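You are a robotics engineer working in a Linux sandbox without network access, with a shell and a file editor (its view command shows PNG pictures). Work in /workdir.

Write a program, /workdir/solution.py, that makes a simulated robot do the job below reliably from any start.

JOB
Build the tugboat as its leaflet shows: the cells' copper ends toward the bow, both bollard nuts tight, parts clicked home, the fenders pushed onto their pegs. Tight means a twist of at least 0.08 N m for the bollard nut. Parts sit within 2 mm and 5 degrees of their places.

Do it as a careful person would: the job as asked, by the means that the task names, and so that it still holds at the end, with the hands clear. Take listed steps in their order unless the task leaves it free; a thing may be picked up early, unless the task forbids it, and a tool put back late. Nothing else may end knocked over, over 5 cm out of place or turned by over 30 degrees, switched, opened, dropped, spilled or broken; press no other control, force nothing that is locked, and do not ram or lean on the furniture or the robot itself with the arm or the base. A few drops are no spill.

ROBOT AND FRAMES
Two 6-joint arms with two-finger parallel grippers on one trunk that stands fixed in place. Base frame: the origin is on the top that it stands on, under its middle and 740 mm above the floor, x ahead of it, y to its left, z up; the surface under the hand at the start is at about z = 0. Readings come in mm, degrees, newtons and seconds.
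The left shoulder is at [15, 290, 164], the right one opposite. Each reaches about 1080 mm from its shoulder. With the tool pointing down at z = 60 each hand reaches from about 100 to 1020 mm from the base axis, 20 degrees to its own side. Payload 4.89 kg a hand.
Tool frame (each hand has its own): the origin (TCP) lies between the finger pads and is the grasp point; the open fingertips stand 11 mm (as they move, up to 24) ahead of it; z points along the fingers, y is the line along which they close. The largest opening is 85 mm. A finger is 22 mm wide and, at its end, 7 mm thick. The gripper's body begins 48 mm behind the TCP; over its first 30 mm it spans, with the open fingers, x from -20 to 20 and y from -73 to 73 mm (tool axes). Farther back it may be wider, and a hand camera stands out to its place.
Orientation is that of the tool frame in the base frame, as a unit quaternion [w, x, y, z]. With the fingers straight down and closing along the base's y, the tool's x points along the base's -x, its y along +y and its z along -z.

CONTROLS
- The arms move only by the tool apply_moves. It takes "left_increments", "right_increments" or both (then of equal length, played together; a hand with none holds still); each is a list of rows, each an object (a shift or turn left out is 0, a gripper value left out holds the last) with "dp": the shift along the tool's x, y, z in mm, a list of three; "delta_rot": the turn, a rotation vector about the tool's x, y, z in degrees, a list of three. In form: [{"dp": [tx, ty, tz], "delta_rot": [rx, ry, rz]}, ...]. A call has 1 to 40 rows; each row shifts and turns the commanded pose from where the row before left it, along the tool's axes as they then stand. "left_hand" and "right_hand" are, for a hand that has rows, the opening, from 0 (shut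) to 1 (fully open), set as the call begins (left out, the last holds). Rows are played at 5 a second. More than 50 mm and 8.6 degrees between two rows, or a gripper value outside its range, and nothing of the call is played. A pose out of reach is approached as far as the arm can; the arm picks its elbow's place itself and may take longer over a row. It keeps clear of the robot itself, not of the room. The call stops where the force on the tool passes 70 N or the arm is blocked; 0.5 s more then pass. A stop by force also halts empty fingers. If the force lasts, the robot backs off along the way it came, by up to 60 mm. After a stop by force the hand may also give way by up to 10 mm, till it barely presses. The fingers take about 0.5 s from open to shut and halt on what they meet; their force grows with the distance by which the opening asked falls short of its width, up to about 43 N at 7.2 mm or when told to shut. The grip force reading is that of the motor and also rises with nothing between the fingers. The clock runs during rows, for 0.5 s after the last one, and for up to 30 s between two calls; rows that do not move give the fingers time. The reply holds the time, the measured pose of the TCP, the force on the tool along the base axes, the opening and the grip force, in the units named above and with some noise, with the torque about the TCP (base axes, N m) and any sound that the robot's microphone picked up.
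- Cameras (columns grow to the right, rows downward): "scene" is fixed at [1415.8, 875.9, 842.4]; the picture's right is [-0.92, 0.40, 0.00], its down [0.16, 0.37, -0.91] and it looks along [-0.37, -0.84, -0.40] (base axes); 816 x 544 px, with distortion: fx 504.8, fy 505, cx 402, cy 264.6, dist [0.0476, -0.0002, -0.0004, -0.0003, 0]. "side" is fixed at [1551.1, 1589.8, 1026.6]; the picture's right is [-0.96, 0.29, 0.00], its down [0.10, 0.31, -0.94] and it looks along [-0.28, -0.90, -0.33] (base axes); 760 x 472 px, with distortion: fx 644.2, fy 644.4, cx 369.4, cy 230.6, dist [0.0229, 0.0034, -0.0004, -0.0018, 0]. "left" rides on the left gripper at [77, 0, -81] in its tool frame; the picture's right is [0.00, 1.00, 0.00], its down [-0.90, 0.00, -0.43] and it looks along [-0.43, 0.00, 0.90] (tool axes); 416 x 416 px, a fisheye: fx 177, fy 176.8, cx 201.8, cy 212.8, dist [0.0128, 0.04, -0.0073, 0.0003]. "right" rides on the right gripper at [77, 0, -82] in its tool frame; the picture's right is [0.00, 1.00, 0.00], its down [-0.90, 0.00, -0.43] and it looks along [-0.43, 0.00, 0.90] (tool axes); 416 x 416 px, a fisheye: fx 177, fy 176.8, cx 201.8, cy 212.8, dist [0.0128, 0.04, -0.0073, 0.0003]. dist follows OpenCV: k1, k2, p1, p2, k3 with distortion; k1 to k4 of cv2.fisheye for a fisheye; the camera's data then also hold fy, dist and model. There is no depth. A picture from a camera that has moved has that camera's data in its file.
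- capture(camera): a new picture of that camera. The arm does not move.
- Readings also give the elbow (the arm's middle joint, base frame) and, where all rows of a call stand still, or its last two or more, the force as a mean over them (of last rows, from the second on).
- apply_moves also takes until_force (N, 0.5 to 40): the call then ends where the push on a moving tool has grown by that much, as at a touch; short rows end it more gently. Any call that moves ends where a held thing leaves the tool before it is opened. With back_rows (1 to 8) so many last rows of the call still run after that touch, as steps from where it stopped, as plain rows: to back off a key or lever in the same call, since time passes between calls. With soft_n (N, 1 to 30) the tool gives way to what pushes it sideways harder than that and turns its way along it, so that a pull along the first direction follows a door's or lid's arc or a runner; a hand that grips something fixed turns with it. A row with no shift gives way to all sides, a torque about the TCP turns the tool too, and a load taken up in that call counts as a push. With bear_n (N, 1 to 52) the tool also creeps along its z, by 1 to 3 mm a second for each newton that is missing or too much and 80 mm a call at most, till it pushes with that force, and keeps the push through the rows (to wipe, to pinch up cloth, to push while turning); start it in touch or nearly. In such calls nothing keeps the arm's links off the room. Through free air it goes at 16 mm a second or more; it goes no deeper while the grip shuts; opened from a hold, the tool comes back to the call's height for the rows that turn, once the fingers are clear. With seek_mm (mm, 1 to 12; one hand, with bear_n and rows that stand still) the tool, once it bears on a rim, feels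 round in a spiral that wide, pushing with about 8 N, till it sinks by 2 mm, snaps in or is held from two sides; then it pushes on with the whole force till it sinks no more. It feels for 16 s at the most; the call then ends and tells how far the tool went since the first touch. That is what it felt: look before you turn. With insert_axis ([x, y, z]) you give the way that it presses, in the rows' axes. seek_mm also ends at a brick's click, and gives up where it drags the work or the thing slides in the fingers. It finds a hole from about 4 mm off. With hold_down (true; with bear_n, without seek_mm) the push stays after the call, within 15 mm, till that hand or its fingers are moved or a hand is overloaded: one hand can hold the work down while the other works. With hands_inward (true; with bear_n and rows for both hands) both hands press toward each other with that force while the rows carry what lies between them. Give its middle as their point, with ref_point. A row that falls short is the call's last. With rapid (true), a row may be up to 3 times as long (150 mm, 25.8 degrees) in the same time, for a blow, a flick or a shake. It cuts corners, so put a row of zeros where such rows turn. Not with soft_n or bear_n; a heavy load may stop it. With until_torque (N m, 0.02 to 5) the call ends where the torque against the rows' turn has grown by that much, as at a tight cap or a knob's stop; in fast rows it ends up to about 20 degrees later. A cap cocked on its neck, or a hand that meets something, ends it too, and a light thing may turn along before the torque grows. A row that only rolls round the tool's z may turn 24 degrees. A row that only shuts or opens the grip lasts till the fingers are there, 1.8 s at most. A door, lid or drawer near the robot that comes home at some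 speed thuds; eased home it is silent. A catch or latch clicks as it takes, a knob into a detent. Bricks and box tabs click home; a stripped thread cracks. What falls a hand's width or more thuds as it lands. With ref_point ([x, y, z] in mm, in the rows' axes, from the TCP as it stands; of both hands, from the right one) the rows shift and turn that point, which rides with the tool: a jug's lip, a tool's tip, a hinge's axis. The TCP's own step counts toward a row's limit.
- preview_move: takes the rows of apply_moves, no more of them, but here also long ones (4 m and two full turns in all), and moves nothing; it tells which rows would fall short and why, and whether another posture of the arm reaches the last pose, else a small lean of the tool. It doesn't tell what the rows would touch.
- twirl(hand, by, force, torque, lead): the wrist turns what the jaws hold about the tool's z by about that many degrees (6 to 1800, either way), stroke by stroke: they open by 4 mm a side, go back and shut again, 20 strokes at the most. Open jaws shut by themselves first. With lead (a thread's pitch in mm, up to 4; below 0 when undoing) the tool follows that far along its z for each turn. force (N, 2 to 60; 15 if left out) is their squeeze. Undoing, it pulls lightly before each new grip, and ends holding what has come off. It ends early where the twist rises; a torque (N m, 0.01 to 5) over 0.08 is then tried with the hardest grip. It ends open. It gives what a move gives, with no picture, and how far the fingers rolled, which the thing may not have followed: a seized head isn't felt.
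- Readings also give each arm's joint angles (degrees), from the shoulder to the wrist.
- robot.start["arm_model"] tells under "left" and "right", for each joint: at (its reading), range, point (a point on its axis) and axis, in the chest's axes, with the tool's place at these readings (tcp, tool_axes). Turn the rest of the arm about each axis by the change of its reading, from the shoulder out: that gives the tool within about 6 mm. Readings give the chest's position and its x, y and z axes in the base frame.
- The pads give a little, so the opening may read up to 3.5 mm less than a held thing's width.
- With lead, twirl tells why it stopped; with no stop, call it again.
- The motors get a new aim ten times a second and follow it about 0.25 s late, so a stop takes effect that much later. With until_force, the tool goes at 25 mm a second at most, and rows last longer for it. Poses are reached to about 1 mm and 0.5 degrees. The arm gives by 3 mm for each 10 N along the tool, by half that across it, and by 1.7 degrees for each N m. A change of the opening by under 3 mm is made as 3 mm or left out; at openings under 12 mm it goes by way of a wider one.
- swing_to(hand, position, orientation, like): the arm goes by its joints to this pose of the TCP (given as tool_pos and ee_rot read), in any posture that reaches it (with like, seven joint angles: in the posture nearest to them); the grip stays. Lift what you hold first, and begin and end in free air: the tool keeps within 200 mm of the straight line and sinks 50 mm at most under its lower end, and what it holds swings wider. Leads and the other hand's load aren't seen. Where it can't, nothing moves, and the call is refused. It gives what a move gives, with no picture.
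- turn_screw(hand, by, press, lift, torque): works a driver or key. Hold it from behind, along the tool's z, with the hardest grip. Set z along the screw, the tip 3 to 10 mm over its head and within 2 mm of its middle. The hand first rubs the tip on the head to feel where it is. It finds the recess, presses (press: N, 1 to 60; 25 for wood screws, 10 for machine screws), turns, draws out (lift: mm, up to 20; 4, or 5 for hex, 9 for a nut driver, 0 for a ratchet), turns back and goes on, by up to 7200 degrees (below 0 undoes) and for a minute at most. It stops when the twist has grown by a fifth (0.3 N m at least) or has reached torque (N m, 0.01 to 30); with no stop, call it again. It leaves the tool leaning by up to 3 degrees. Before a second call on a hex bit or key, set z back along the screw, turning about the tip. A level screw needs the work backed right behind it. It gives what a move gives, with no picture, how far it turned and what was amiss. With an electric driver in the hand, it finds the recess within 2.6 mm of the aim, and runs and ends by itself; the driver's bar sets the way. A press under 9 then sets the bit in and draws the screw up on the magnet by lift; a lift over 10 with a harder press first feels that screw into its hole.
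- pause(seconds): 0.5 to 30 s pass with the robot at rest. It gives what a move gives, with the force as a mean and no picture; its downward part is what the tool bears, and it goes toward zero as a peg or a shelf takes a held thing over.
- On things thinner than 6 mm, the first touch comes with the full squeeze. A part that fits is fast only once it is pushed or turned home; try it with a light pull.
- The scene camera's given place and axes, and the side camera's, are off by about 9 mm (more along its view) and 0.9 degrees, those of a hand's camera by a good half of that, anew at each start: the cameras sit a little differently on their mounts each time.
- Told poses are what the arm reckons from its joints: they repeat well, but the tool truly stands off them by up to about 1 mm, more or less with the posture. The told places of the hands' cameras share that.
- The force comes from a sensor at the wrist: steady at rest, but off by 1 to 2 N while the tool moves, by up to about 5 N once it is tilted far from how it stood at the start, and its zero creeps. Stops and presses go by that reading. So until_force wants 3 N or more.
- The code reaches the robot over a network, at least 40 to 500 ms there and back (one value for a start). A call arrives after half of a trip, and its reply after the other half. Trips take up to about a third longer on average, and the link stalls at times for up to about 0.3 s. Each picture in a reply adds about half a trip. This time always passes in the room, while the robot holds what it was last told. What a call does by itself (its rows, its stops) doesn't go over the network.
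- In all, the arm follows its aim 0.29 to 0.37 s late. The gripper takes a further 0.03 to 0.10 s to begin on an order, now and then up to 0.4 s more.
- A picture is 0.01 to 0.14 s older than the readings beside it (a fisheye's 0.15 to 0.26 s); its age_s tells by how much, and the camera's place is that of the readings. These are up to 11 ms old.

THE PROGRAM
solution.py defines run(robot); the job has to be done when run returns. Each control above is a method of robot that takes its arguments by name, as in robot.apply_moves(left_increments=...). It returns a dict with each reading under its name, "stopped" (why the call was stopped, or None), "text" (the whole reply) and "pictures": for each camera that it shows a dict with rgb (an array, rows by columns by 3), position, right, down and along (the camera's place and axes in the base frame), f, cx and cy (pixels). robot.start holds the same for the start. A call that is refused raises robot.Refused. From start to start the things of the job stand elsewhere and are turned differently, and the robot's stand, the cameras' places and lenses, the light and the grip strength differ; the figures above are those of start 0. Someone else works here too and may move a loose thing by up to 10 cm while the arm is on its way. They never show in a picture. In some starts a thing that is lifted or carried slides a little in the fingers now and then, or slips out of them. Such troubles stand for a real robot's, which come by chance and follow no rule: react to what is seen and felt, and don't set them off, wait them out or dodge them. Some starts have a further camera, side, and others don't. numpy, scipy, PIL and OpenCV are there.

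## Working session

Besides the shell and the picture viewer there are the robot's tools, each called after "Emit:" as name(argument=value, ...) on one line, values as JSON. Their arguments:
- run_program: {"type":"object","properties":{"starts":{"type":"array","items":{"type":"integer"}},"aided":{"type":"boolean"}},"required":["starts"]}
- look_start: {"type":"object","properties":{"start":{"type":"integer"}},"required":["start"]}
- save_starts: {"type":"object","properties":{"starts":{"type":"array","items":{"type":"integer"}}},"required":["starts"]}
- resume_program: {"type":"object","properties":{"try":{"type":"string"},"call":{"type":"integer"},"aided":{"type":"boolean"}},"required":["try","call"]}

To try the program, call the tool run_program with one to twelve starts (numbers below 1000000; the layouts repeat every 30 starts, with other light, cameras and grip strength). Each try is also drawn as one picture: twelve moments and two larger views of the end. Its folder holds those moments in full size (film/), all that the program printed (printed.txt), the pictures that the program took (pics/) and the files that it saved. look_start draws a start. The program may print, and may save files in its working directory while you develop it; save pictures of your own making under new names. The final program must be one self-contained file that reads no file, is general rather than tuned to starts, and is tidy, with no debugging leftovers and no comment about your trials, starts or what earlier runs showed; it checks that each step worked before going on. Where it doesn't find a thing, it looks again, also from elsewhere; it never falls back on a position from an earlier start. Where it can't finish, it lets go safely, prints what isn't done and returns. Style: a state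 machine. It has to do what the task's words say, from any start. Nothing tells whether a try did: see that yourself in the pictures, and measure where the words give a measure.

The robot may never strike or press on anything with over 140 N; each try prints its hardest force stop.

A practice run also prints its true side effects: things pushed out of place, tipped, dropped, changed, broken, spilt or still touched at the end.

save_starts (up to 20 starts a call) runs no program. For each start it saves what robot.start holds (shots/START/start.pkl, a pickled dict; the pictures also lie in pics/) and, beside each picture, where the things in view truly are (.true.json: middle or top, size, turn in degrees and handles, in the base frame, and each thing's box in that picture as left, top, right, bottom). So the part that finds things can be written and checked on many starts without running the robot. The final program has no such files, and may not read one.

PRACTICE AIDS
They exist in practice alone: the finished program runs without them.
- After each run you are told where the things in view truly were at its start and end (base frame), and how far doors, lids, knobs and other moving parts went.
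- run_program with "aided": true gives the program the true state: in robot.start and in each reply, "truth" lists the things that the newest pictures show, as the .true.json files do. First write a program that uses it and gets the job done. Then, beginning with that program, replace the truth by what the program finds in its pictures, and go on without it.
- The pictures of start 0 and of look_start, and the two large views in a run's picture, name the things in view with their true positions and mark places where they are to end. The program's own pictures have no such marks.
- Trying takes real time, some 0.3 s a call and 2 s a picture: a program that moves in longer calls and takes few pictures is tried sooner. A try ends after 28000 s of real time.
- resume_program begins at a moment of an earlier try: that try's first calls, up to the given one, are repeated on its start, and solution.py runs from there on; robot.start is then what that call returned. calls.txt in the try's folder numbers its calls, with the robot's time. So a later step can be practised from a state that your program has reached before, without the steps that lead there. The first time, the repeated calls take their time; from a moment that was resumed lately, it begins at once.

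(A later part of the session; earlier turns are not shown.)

View /workdir/tmp/a.png

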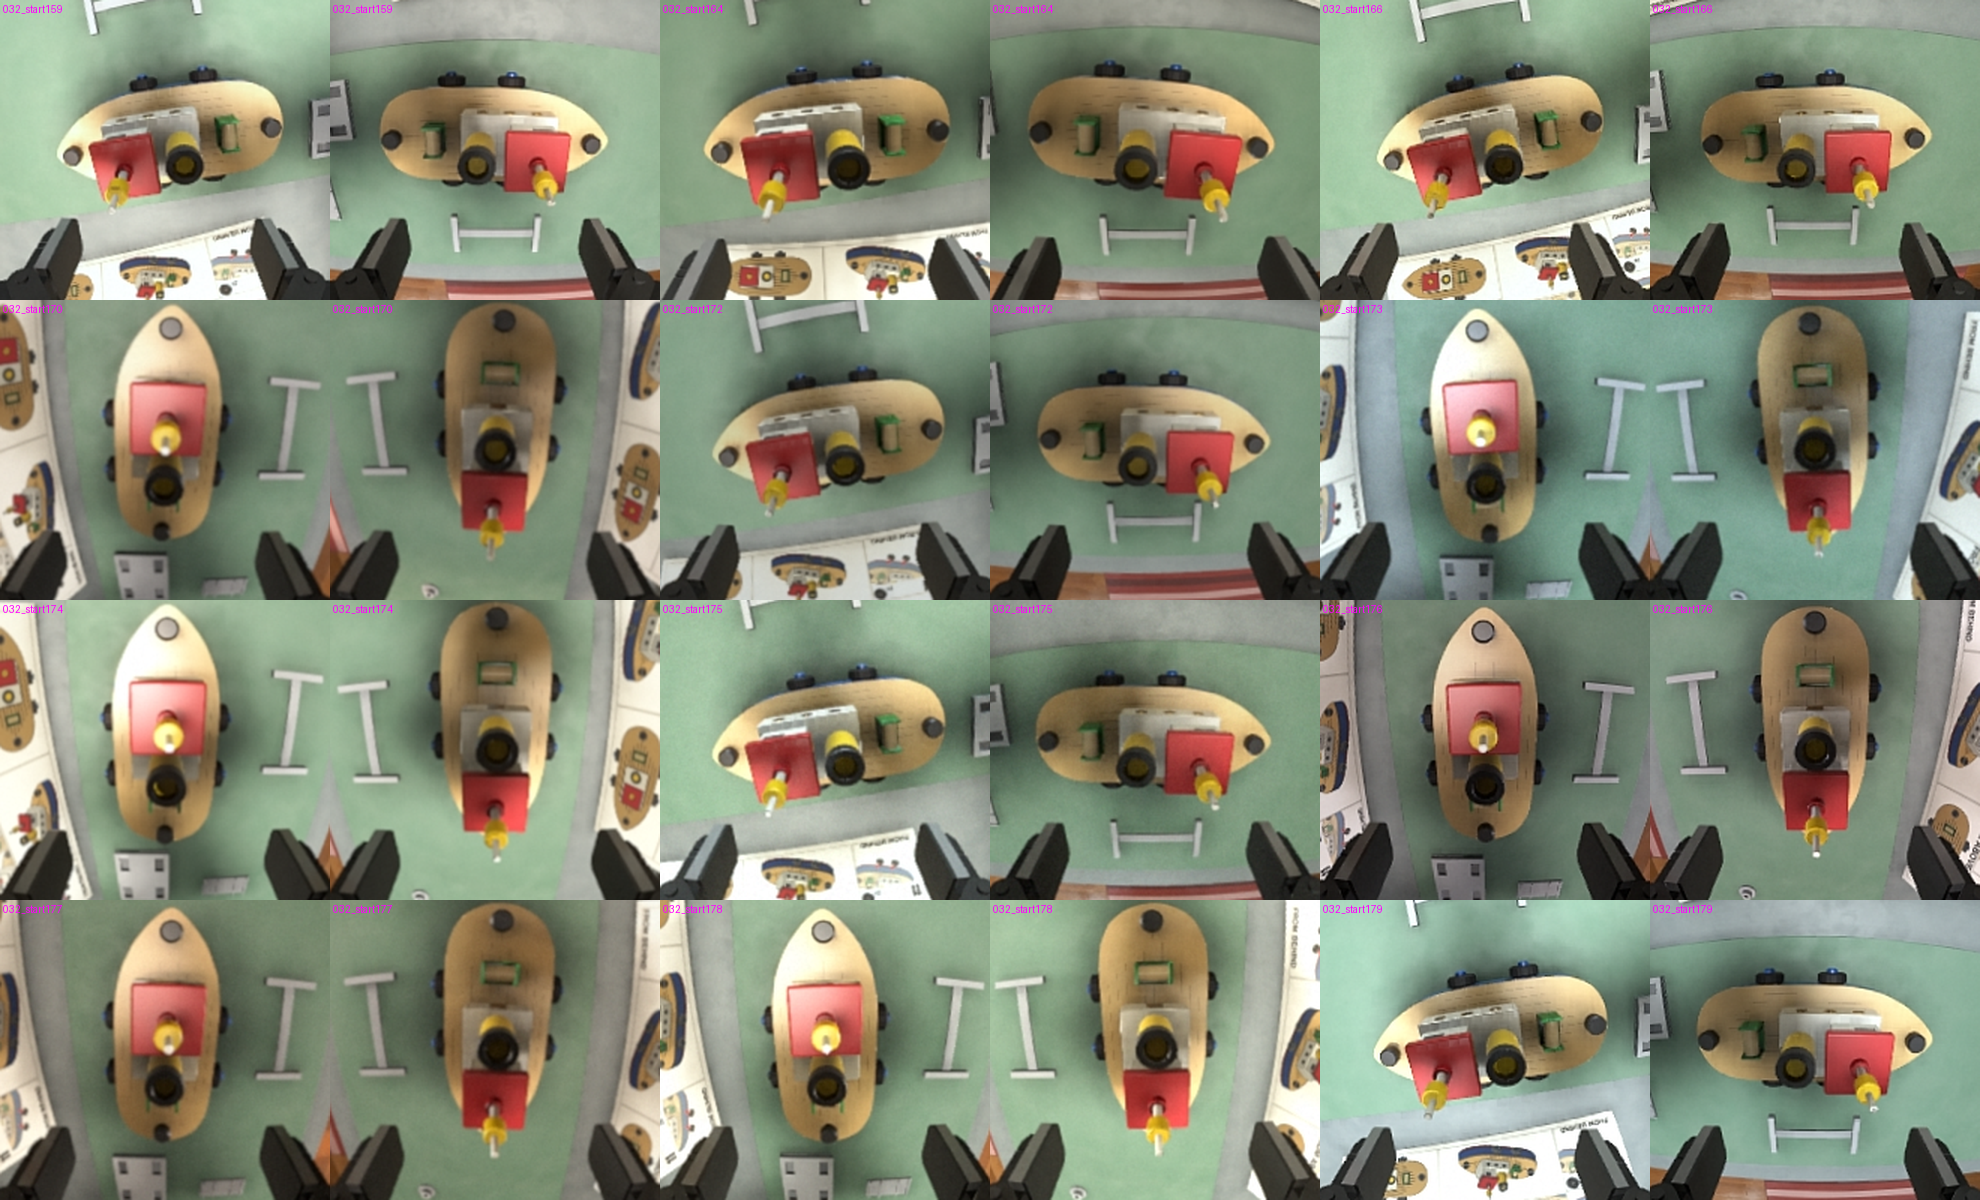

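```bash
cd /workdir && for s in 166 177; do echo "--- $s"; sed -n '/== 5 /,/== 7 /p' runs/032_start$s/trace.txt | cut -c1-200; done; echo; grep -B4 -A8 "pop" runs/032_start*/trace.txt | cut -c10-210; sed -n '1,/== 1 /p' runs/032_start159/trace.txt | cut -c1-180 | head -24
```

```text
--- 166
== 5 deck call 298 t648
  examine>pick v82 cpu4 deck [610.7  -9.9  26.5] up [0.0, 0.01, 1.0] dtrue [ 0.3 -0.1 -0.5] tilt 0
    feel6 r at [611.9 -10.   45.6] F[-0.1 -1.2 -0.8] w60.3  
    grip 0 -> w48.1 at [611.5 -11.3  46.9] F[ 0.7 -2.2 -0.7]
  pick>route v85 cpu1 r tilt 1 yaw -90 load [ 0.7  0.  20.4] ry [180.   0.  -0.]
  align>insert v86 cpu3 r tilt 0 yaw -90 load [ 0.7  0.  20.4] slip 0.03/0.87 [-0.5  0.   0.1] [ 0.   0.1 -0. ] boat [464.2  -2.9] 90.3 dtrue [ 0.7 -0.4  0.7]
    feel4.0 r err [-0.4 -0.2 14.1] F[ 1.2 -1.7 -1.1] w48.1 row 4 (right hand): TOUCH 
    bear30.0 r err [ 0.6 -1.1  7.5] F[-5.5 -2.1 29.3] w48.1  
    ease r err [ 0.7 -1.2  7.5] F[ 0.5 -0.9 10.6] w48.1  
    ease r err [ 0.2 -1.2  7.5] F[0.6 1.2 2.1] w48.1  
    bear50.0 r err [ 0.7 -1.6  6.7] F[-7.3 -7.2 48.9] w48.1  
    ease r err [ 0.9 -2.   6.8] F[ 0.7 -0.6 17.8] w48.1  
    ease r err [ 0.5 -1.3  6.8] F[ 1.2 -1.1  3.6] w48.1  
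  insert>check v88 cpu0 
  check>judge v88 cpu1 off [-0.1 -0.2  4.6] 0.92 free [ 0.2 -0.8  7. ] ang 4 0.97 boat [465.   -2.6] 90.2 true [ 0.3 -1.   7.7]
    feel4.0 r at [465.2  -4.6  97.9] F[ 0.8 -0.9 -0.7] w0.0 row 5 (right hand): TOUCH 
    bear50.0 r at [466.   -4.   97.1] F[-7.7 -6.4 50.1] w0.0  
  press>check v90 cpu0 
  check>judge v90 cpu1 off [-0.1 -0.2  3.9] 0.90 free [ 0.2 -0.8  6.8] ang 4 0.97 boat [465.7  -1.9] 90.3 true [ 0.7 -1.3  7.7]
    feel4.0 r at [465.5  -3.8  97.7] F[ 0.6 -1.3 -0.1] w0.0 row 5 (right hand): TOUCH 
    bear50.0 r at [466.2  -3.2  97. ] F[-6.9 -6.9 49.4] w0.0  
  press>check v92 cpu0 
  check>judge v92 cpu1 off [-0.1 -0.2  4.3] 0.91 free [ 0.2 -0.8  7.1] ang 4 0.97 boat [467.1  -1.8] 91.0 true [ 0.5 -0.9  6.7]
    feel6 r at [469.   -3.3  85.1] F[ 0.2 -1.4 -1. ] w60.3  
    grip 0 -> w48.1 at [469.3  -2.5  85.4] F[ 0.2 -1.5 -0.6]
    is_fast False stays 0.64 comes 0.14
  pick>route v94 cpu1 r tilt 4 yaw -89 load [ 0.2  0.  20. ] ry [180.   0.  -0.]
  align>insert v96 cpu3 r tilt 0 yaw -90 load [ 0.2 -0.  20. ] slip 0.01/0.84 [-0.1  0.  -0. ] [ 0.   0.1 -0. ] boat [466.   -1.6] 90.2 dtrue [0.4 0.5 0.4]
    feel4.0 r err [-0.4  0.3 12.1] F[ 0.  -1.  -1.9] w48.1 row 4 (right hand): TOUCH 
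    bear30.0 r err [ 0.4 -0.2 -0.7] F[-6.7 -6.7 29. ] w48.1  
    ease r err [ 0.5 -0.3 -0.6] F[-1.3 -1.2  9.8] w48.1  
    ease r err [ 0.2 -0.2 -0.6] F[-0.1 -0.8  2.9] w48.1  
    bear50.0 r err [ 0.9 -0.8 -1.4] F[-6.6 -8.5 47.8] w48.1  
    ease r err [ 1.1 -0.9 -1.4] F[-0.2 -2.2 17.1] w48.1  
    ease r err [ 1.1 -0.7 -1.3] F[ 2.2 -0.9  5.6] w48.1  
    ease r err [ 0.4 -0.4 -1.3] F[ 1.7 -1.1  0.1] w48.1  
  insert>check v98 cpu0 
  check>judge v98 cpu1 off [-0.1 -0.  -0.5] 0.97 free [-0.2 -0.1 -0.4] ang 0 0.98 boat [466.4  -0.9] 90.3 true [ 0.6  0.4 -0.3]
    feel4.0 r at [466.5  -2.8  89.1] F[ 0.7 -1.7  0. ] w0.0 row 7 (right hand): TOUCH 
    bear50.0 r at [467.  -2.  89.] F[-10.8  -9.3  49.5] w0.0  
  press>check v100 cpu0 
  check>judge v100 cpu1 off [-0.1 -0.  -0.2] 0.97 free [-0.2 -0.  -0.2] ang 0 0.97 boat [466.9  -0.4] 90.2 true [ 0.1 -0.1 -0.3]
== 6 bow nut call 397 t852
  examine>pick v102 cpu3 nut [634.7 222.7  17.4] up [-0.0, 0.0, 1.0] dtrue [-0.7  1.3  0.6] tilt 0
    feel6 l at [635.3 222.6  38.2] F[ 0.6 -0.7 -0.8] w31.3  
    grip 0 -> w18.3 at [634.8 222.5  38. ] F[ 0.8 -0.8 -0.8]
  pick>route v105 cpu1 l tilt 0 yaw 9 load [-0.   0.  20.6] ry [180.   0.   0.]
  align>insert v106 cpu1 l tilt 0 yaw 111 load [-0.  -0.  20.6] slip 0.10/0.34 [-0.4  0.   2.5] [ 0.  -8.2  0. ] boat [467.5  -1.8] 89.9 dtrue [ 0.1 -0.  -0.5]
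    feel4.0 l err [0.7 0.1 4.8] F[ 0.1 -0.6 -0.6] w18.3 row 5 (left hand): TOUCH 
    bear5 l err [ 0.6 -0.1  4.7] F[-2.1  0.3  6.5] w18.3  
    ease l err [ 0.6 -0.1  4.7] F[-0.6 -0.2  1.9] w18.3  
  insert>start_nut v108 cpu0 
    twirl l err [ 0.1 -0.5  3.6] F[ 0.7 -0.5 -0.9] w28.4  {'fingers rolled': 450.0, 'strokes': 3}
  start_nut>tighten v108 cpu0 
    feel4.0 r at [468.2 -74.9  82.6] F[ 1.1 -2.5  0. ] w0.0 row 4 (right hand): TOUCH 
    bear10 r at [468.5 -74.9  82.4] F[-1.1 -3.2  9.9] w0.0  
    twirl l err [ 0.4 -1.5  3.2] F[ 0.  -1.2 -1.7] w28.4  {'fingers rolled': 1080.0, 'strokes': 7}
    twirl l err [-0.1 -0.7  3.2] F[ 0.5 -0.5 -1.2] w28.7 the twist at the wrist rose to the torque asked for {'fingers rolled': 685.0, 'strokes': 6}
  tighten>check v108 cpu0 
  check>judge v108 cpu1 off [-0.1  0.2 -1.2] 0.49 free [-0.3  0.5 -1.2] ang 5 0.49 boat [468.4  -1.9] 89.3 true [0.9 0.6 0.2]
== 7 stern nut call 439 t1085
--- 177
== 5 deck call 287 t609
  examine>pick v80 cpu4 deck [561.1 -60.   25.9] up [0.0, 0.01, 1.0] dtrue [-0.1 -0.   0.1] tilt 0
    feel6 r at [562.3 -60.5  45.2] F[-0.3  0.   1. ] w60.0  
    grip 0 -> w48.1 at [561.  -60.9  45.5] F[0.  0.  0.9]
  pick>route v83 cpu1 r tilt 0 yaw -90 load [ 0.4  0.  19.6] ry [180.   0.  -0.]
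  align>insert v84 cpu3 r tilt 0 yaw -93 load [ 0.4 -0.  19.6] slip 0.05/0.72 [ 0.4 -0.   0.8] [0. 0. 0.] boat [412.3 -57.7] 87.1 dtrue [ 1.2  0.5 -0.1]
    feel4.0 r err [-0.1 -0.  13.7] F[-0.4 -0.1  0. ] w48.1 row 4 (right hand): TOUCH 
    bear30.0 r err [ 0.5 -0.5  7.6] F[-2.6 -1.5 27.2] w48.1  
    ease r err [ 0.5 -0.5  7.6] F[1.4 1.  9.9] w48.1  
    ease r err [ 0.3 -0.4  7.7] F[0.2 0.5 3.9] w48.1  
    bear50.0 r err [ 0.7 -0.8  7.5] F[-7.1 -4.9 48.4] w48.1  
    ease r err [ 0.8 -0.9  7.6] F[ 0.1  0.6 15.8] w48.1  
    ease r err [ 0.7 -0.5  7.6] F[1.4 1.9 5.3] w48.1  
  insert>check v86 cpu0 
  check>judge v86 cpu1 off [-0.1 -0.3  6.7] 0.92 free [ 0.  -1.1  7.9] ang 5 0.96 boat [412.6 -56.9] 86.6 true [ 0.8 -1.4  8.2]
    feel4.0 r at [412.5 -58.2  97.5] F[0.  0.  2.1] w0.0 row 5 (right hand): TOUCH 
    bear50.0 r at [413.2 -57.9  96.8] F[-9.1 -2.  48.3] w0.0  
  press>check v88 cpu0 
  check>judge v88 cpu1 off [-0.1 -0.3  6.6] 0.92 free [ 0.1 -1.1  7.7] ang 5 0.96 boat [413.7 -57. ] 86.8 true [ 0.8 -1.4  8.2]
    feel4.0 r at [414.  -58.   97.6] F[-0.7 -0.3  1.8] w0.0 row 5 (right hand): TOUCH 
    bear50.0 r at [414.4 -57.8  96.8] F[-9.8 -2.7 50.6] w0.0  
  press>check v90 cpu0 
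  check>judge v90 cpu1 off [-0.2 -0.3  6.2] 0.91 free [-0.  -1.1  7.9] ang 5 0.96 boat [414.4 -56.8] 86.8 true [ 0.6 -0.7  8.2]
    feel6 r at [416.4 -57.1  84.7] F[-0.8 -0.4  0.9] w60.0  
    grip 0 -> w48.1 at [416.1 -58.1  85. ] F[-0.7 -0.1  0.9]
    is_fast False stays 0.60 comes -14.55
  pick>route v92 cpu1 r tilt 5 yaw 87 load [-0.7  0.  19.4] ry [  0. 180.   0.]
  align>insert v94 cpu3 r tilt 0 yaw 87 load [-0.7 -0.  19.4] slip 0.04/0.90 [ 0.4 -0.   0.7] [-0.  0.  0.] boat [413.2 -56.9] 87.1 dtrue [-0.5 -0.   0.1]
    feel4.0 r err [ 0.5  0.5 14.3] F[-0.2 -0.1 -0.4] w48.1 row 4 (right hand): TOUCH 
    bear30.0 r err [ 0.9 -0.   0.4] F[-6.5 -4.5 29.3] w48.1  
    ease r err [ 1.  -0.1  0.4] F[-0.5  1.8  8.5] w48.1  
    ease r err [ 0.7 -0.   0.5] F[-0.2 -0.6  1.8] w48.1  
    bear50.0 r err [ 1.1 -0.9 -0.6] F[-10.6  -4.9  50.3] w48.1  
    ease r err [ 1.3 -1.1 -0.5] F[ 0.1 -1.  15.2] w48.1  
    ease r err [ 1.2 -0.8 -0.5] F[1.3 0.3 5. ] w48.1  
  insert>check v96 cpu0 
  check>judge v96 cpu1 off [-0.  -0.   0.2] 0.95 free [-0.2 -0.1  0.4] ang 1 0.96 boat [414.5 -55.7] 87.0 true [0.4 0.4 0.2]
    feel4.0 r at [414.1 -57.7  89.2] F[-0.2 -0.5  1.7] w0.0 row 7 (right hand): TOUCH 
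    bear50.0 r at [414.9 -57.3  88.8] F[-11.2  -7.4  49.3] w0.0  
  press>check v98 cpu0 
  check>judge v98 cpu1 off [-0.   0.   0.2] 0.96 free [-0.2 -0.1  0.3] ang 0 0.96 boat [415.  -55.1] 86.9 true [ 0.9 -0.   0.2]
== 6 bow nut call 386 t800
  examine>pick v100 cpu3 nut [518.  171.4  17.4] up [-0.0, 0.0, 1.0] dtrue [0.  0.6 0.6] tilt 0
    feel6 l at [517.9 171.4  38.5] F[-1.2 -0.1 -0.6] w31.5  
    grip 0 -> w18.9 at [518.2 172.1  38.6] F[-0.6  0.4 -0.5]
  pick>route v103 cpu1 l tilt 0 yaw -24 load [-0.   0.  21.2] ry [  0. 180.   0.]
  align>insert v104 cpu1 l tilt 0 yaw 83 load [-0.  -0.  21.2] slip 0.01/0.43 [-0.4 -0.   1.7] [-0.  15.4  0. ] boat [414.7 -56.5] 86.8 dtrue [ 0.4 -0.7 -0.5]
    feel4.0 l err [ 0.2 -0.3  5. ] F[-0.4  0.   0.1] w18.9 row 5 (left hand): TOUCH 
    bear5 l err [ 0.1 -0.4  5. ] F[-1.3  0.2  4.5] w18.9  
  insert>start_nut v106 cpu0 
    twirl l err [ 0.1 -1.   4.2] F[-1.   0.2 -0.5] w28.3  {'fingers rolled': 450.0, 'strokes': 3}
  start_nut>tighten v106 cpu0 
    feel4.0 r at [ 410.2 -129.7   82.2] F[-0.1 -0.7  1.1] w0.0 row 4 (right hand): TOUCH 
    bear10 r at [ 410.1 -130.1   82. ] F[-2.2 -0.8  8.9] w0.0  
    twirl l err [-0.1 -1.9  4.7] F[-0.9  0.  -0.3] w28.3  {'fingers rolled': 900.0, 'strokes': 6}
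    twirl l err [ 0.4 -1.   5.1] F[-1.2  0.2 -0.6] w28.3  {'fingers rolled': 900.0, 'strokes': 6}
    twirl l err [ 0.3 -1.   5.8] F[-1.1 -0.3 -0.9] w28.3 the twist at the wrist rose to the torque asked for {'fingers rolled': 23.0, 'strokes': 2}
  tighten>check v106 cpu0 
  check>judge v106 cpu1 off [-0.1 -0.  -0.9] 0.51 free [-0.1 -0.3 -1.1] ang 4 0.52 boat [415.5 -56. ] 86.6 true [ 0.1  0.1 -0.3]
== 7 stern nut call 429 t1043

start159/trace.txt-    grip 0 -> w13.7 at [607.8 206.1  36.5] F[-0.3 -1.9  0.2]
start159/trace.txt-  pick>route v236 cpu1 l tilt 45 yaw -1 load [-3.2  0.  25.3] ry [166.   0. -69.]
start159/trace.txt-  align>insert v237 cpu2 l tilt 45 yaw -87 load [-3.2  0.  25.3] slip 0.12/0.28 [-0.4 -0.   1.7] [-0.   2.3  0. ] boat [ 468.  -111.5] 88.3
start159/trace.txt-    feel4.0 l err [ 0.3 -0.2  7.8] F[-2.2  2.8  0.3] w13.7 row 3 (left hand): TOUCH 
start159/trace.txt:    bear30.0 l err [ 0.5 -0.5 -0.2] F[-3.6  6.1 17. ] w13.7  {'heard': 'snap, pop'}
start159/trace.txt-    ease l err [ 0.2 -0.6  0. ] F[-1.3  4.5  5.9] w13.7  {'heard': 'snap'}
start159/trace.txt-    ease l err [ 0.3 -0.7  0.1] F[-1.6  2.7  1.9] w13.7  
start159/trace.txt-  insert>check v239 cpu0 
start159/trace.txt-  check>judge v239 cpu2 off [-0.  -0.   0.8] 0.44 free [-0.1 -0.1  0.8] ang 1 0.46 boat [ 467.8 -111.2] 88.6
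start159/trace.txt-== 15 forward starboard fender call 927 t2252
start159/trace.txt-  examine>pick v241 cpu2 fender [ 412.4 -306.1   26.7] up [-1.0, -0.07, 0.01] dtrue [-0.4  0.1  0.3] tilt 90
start159/trace.txt-    feel6 r at [ 403.1 -305.9   46.2] F[-1.1  0.4  0.8] w40.0  
start159/trace.txt-    grip 0 -> w23.9 at [ 403.3 -305.9   46.3] F[-0.9  0.2  0.1]
  wake>find_hull v0 cpu0 
  find_hull>calibrate v0 cpu9 
  calibrate>survey v4 cpu11 leaflet [304.7 -53.3] 7.4
  survey>choose v18 cpu94 
== 0 forward slug call 79 t132
  examine>hunt v36 cpu2 slug [515.4 210.9   5.9] up [-0.58, 0.81, 0.05] dtrue [ 186.6 -337.9    4.1] tilt 90
  hunt>examine v38 cpu9 slug [514.5 212.8   2.5] up [-0.97, 0.16, -0.16] dtrue [ 187.5 -339.8    7.5] tilt 90
  examine>hunt v42 cpu2 stack ring [515.1 210.3  10.5] up [0.06, -0.08, 1.0]
  hunt>examine v44 cpu8 slug [514.8 213.6   2.6] up [-0.88, 0.45, -0.14] dtrue [ 187.2 -340.6    7.4] tilt 90
  examine>hunt v48 cpu2 stack ring [513.8 210.9   4.6] up [0.03, -0.13, 0.99]
  hunt>examine v51 cpu10 slug [514.4 213.5   1.6] up [-0.96, 0.12, -0.26] dtrue [ 187.6 -340.5    8.4] tilt 90
  examine>choose v55 cpu5 nut [516.2 213.2   3.1] up [-0.96, -0.02, 0.28] dtrue [ 118.8 -154.2   14.9] tilt 0
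== 0 forward slug call 126 t261
  examine>pick v58 cpu3 slug [ 455.  -457.2   10.1] up [-1.0, -0.0, 0.0] dtrue [-0.   0.2 -0.1] tilt 90
    feel6 r at [ 454.2 -439.1   27.1] F[ 1.3 -2.9  3.7] w32.0  
    grip 0 -> w19.6 at [ 454.  -440.    28.6] F[ 1.  -2.8  3.6]
  pick>route v61 cpu1 r tilt 45 yaw 93 load [-0.7  0.  25.4] ry [166.   0. -69.]
    feel3.5 r at [504.6 142.5  37.6] F[-0.6 -0.7  3.8] w19.6  
  lay_down>examine v62 cpu1 
  examine>pick v62 cpu3 slug [521.4 133.   20. ] up [-0.0, -0.0, 1.0] dtrue [-0.4 -0.   0. ] tilt 180
    feel6 l at [521.3 133.1  43.8] F[0.1 0.2 0.2] w32.4  
    grip 0 -> w20.0 at [521.3 133.   43.8] F[-0.1 -0.1  0.8]
  pick>route v65 cpu1 l tilt 0 yaw 97 load [ 0.   0.  23.8] ry [180.   0.  -0.]
  align>insert v66 cpu3 l tilt 0 yaw 94 load [ 0.   0.  23.8] slip 0.03/0.19 [-0.1  0.   0. ] [ 0.  -3.8 -0. ] boat [ 458.2 -109.9] 89.8 dtrue [-0.6  0.6 -0.1]
```

```bash
cd /workdir && cat mk.sh && ./mk.sh && wc -l solution.py && python -m pyflakes solution.py; grep -n -i -E "DEV|debug|trial|start [0-9]|open\(|pickle|np\.save|imwrite|truth" solution.py | head -30; awk 'length>120' solution.py | head; free -m; ls runs | tail -15
```

```text
#!/bin/bash
cd /workdir
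if [ $# = 0 ]; then cat src/*.py | grep -v '  # DEV$' > solution.py; else cat src/*.py "$@" > solution.py; fi
python -m pyflakes solution.py 2>/dev/null; python -c "import ast;ast.parse(open('solution.py').read())"
2361 solution.py
1001:    trials = []
1005:        trials.append((total.max(), nudge(pose, steps[total.argmax()], carry(pose, kind.shape.middle))))
1007:    for _, pose in sorted(trials, key=lambda trial: -trial[0]):
1109:    shape, trials, views = kind.shape, [], patch.views
1113:        trials.append((total.max(), nudge(pose, steps[total.argmax()], carry(pose, shape.middle))))
1115:    for _, pose in sorted(trials, key=lambda trial: -trial[0])[:4]:
               total        used        free      shared  buff/cache   available
Mem:            3984         458        3333          13         488        3526
Swap:              0           0           0
029_start171
030_start154
031_start154
032_start159
032_start164
032_start166
032_start170
032_start172
032_start173
032_start174
032_start175
032_start176
032_start177
032_start178
032_start179
python3.13: No module named pyflakes
```

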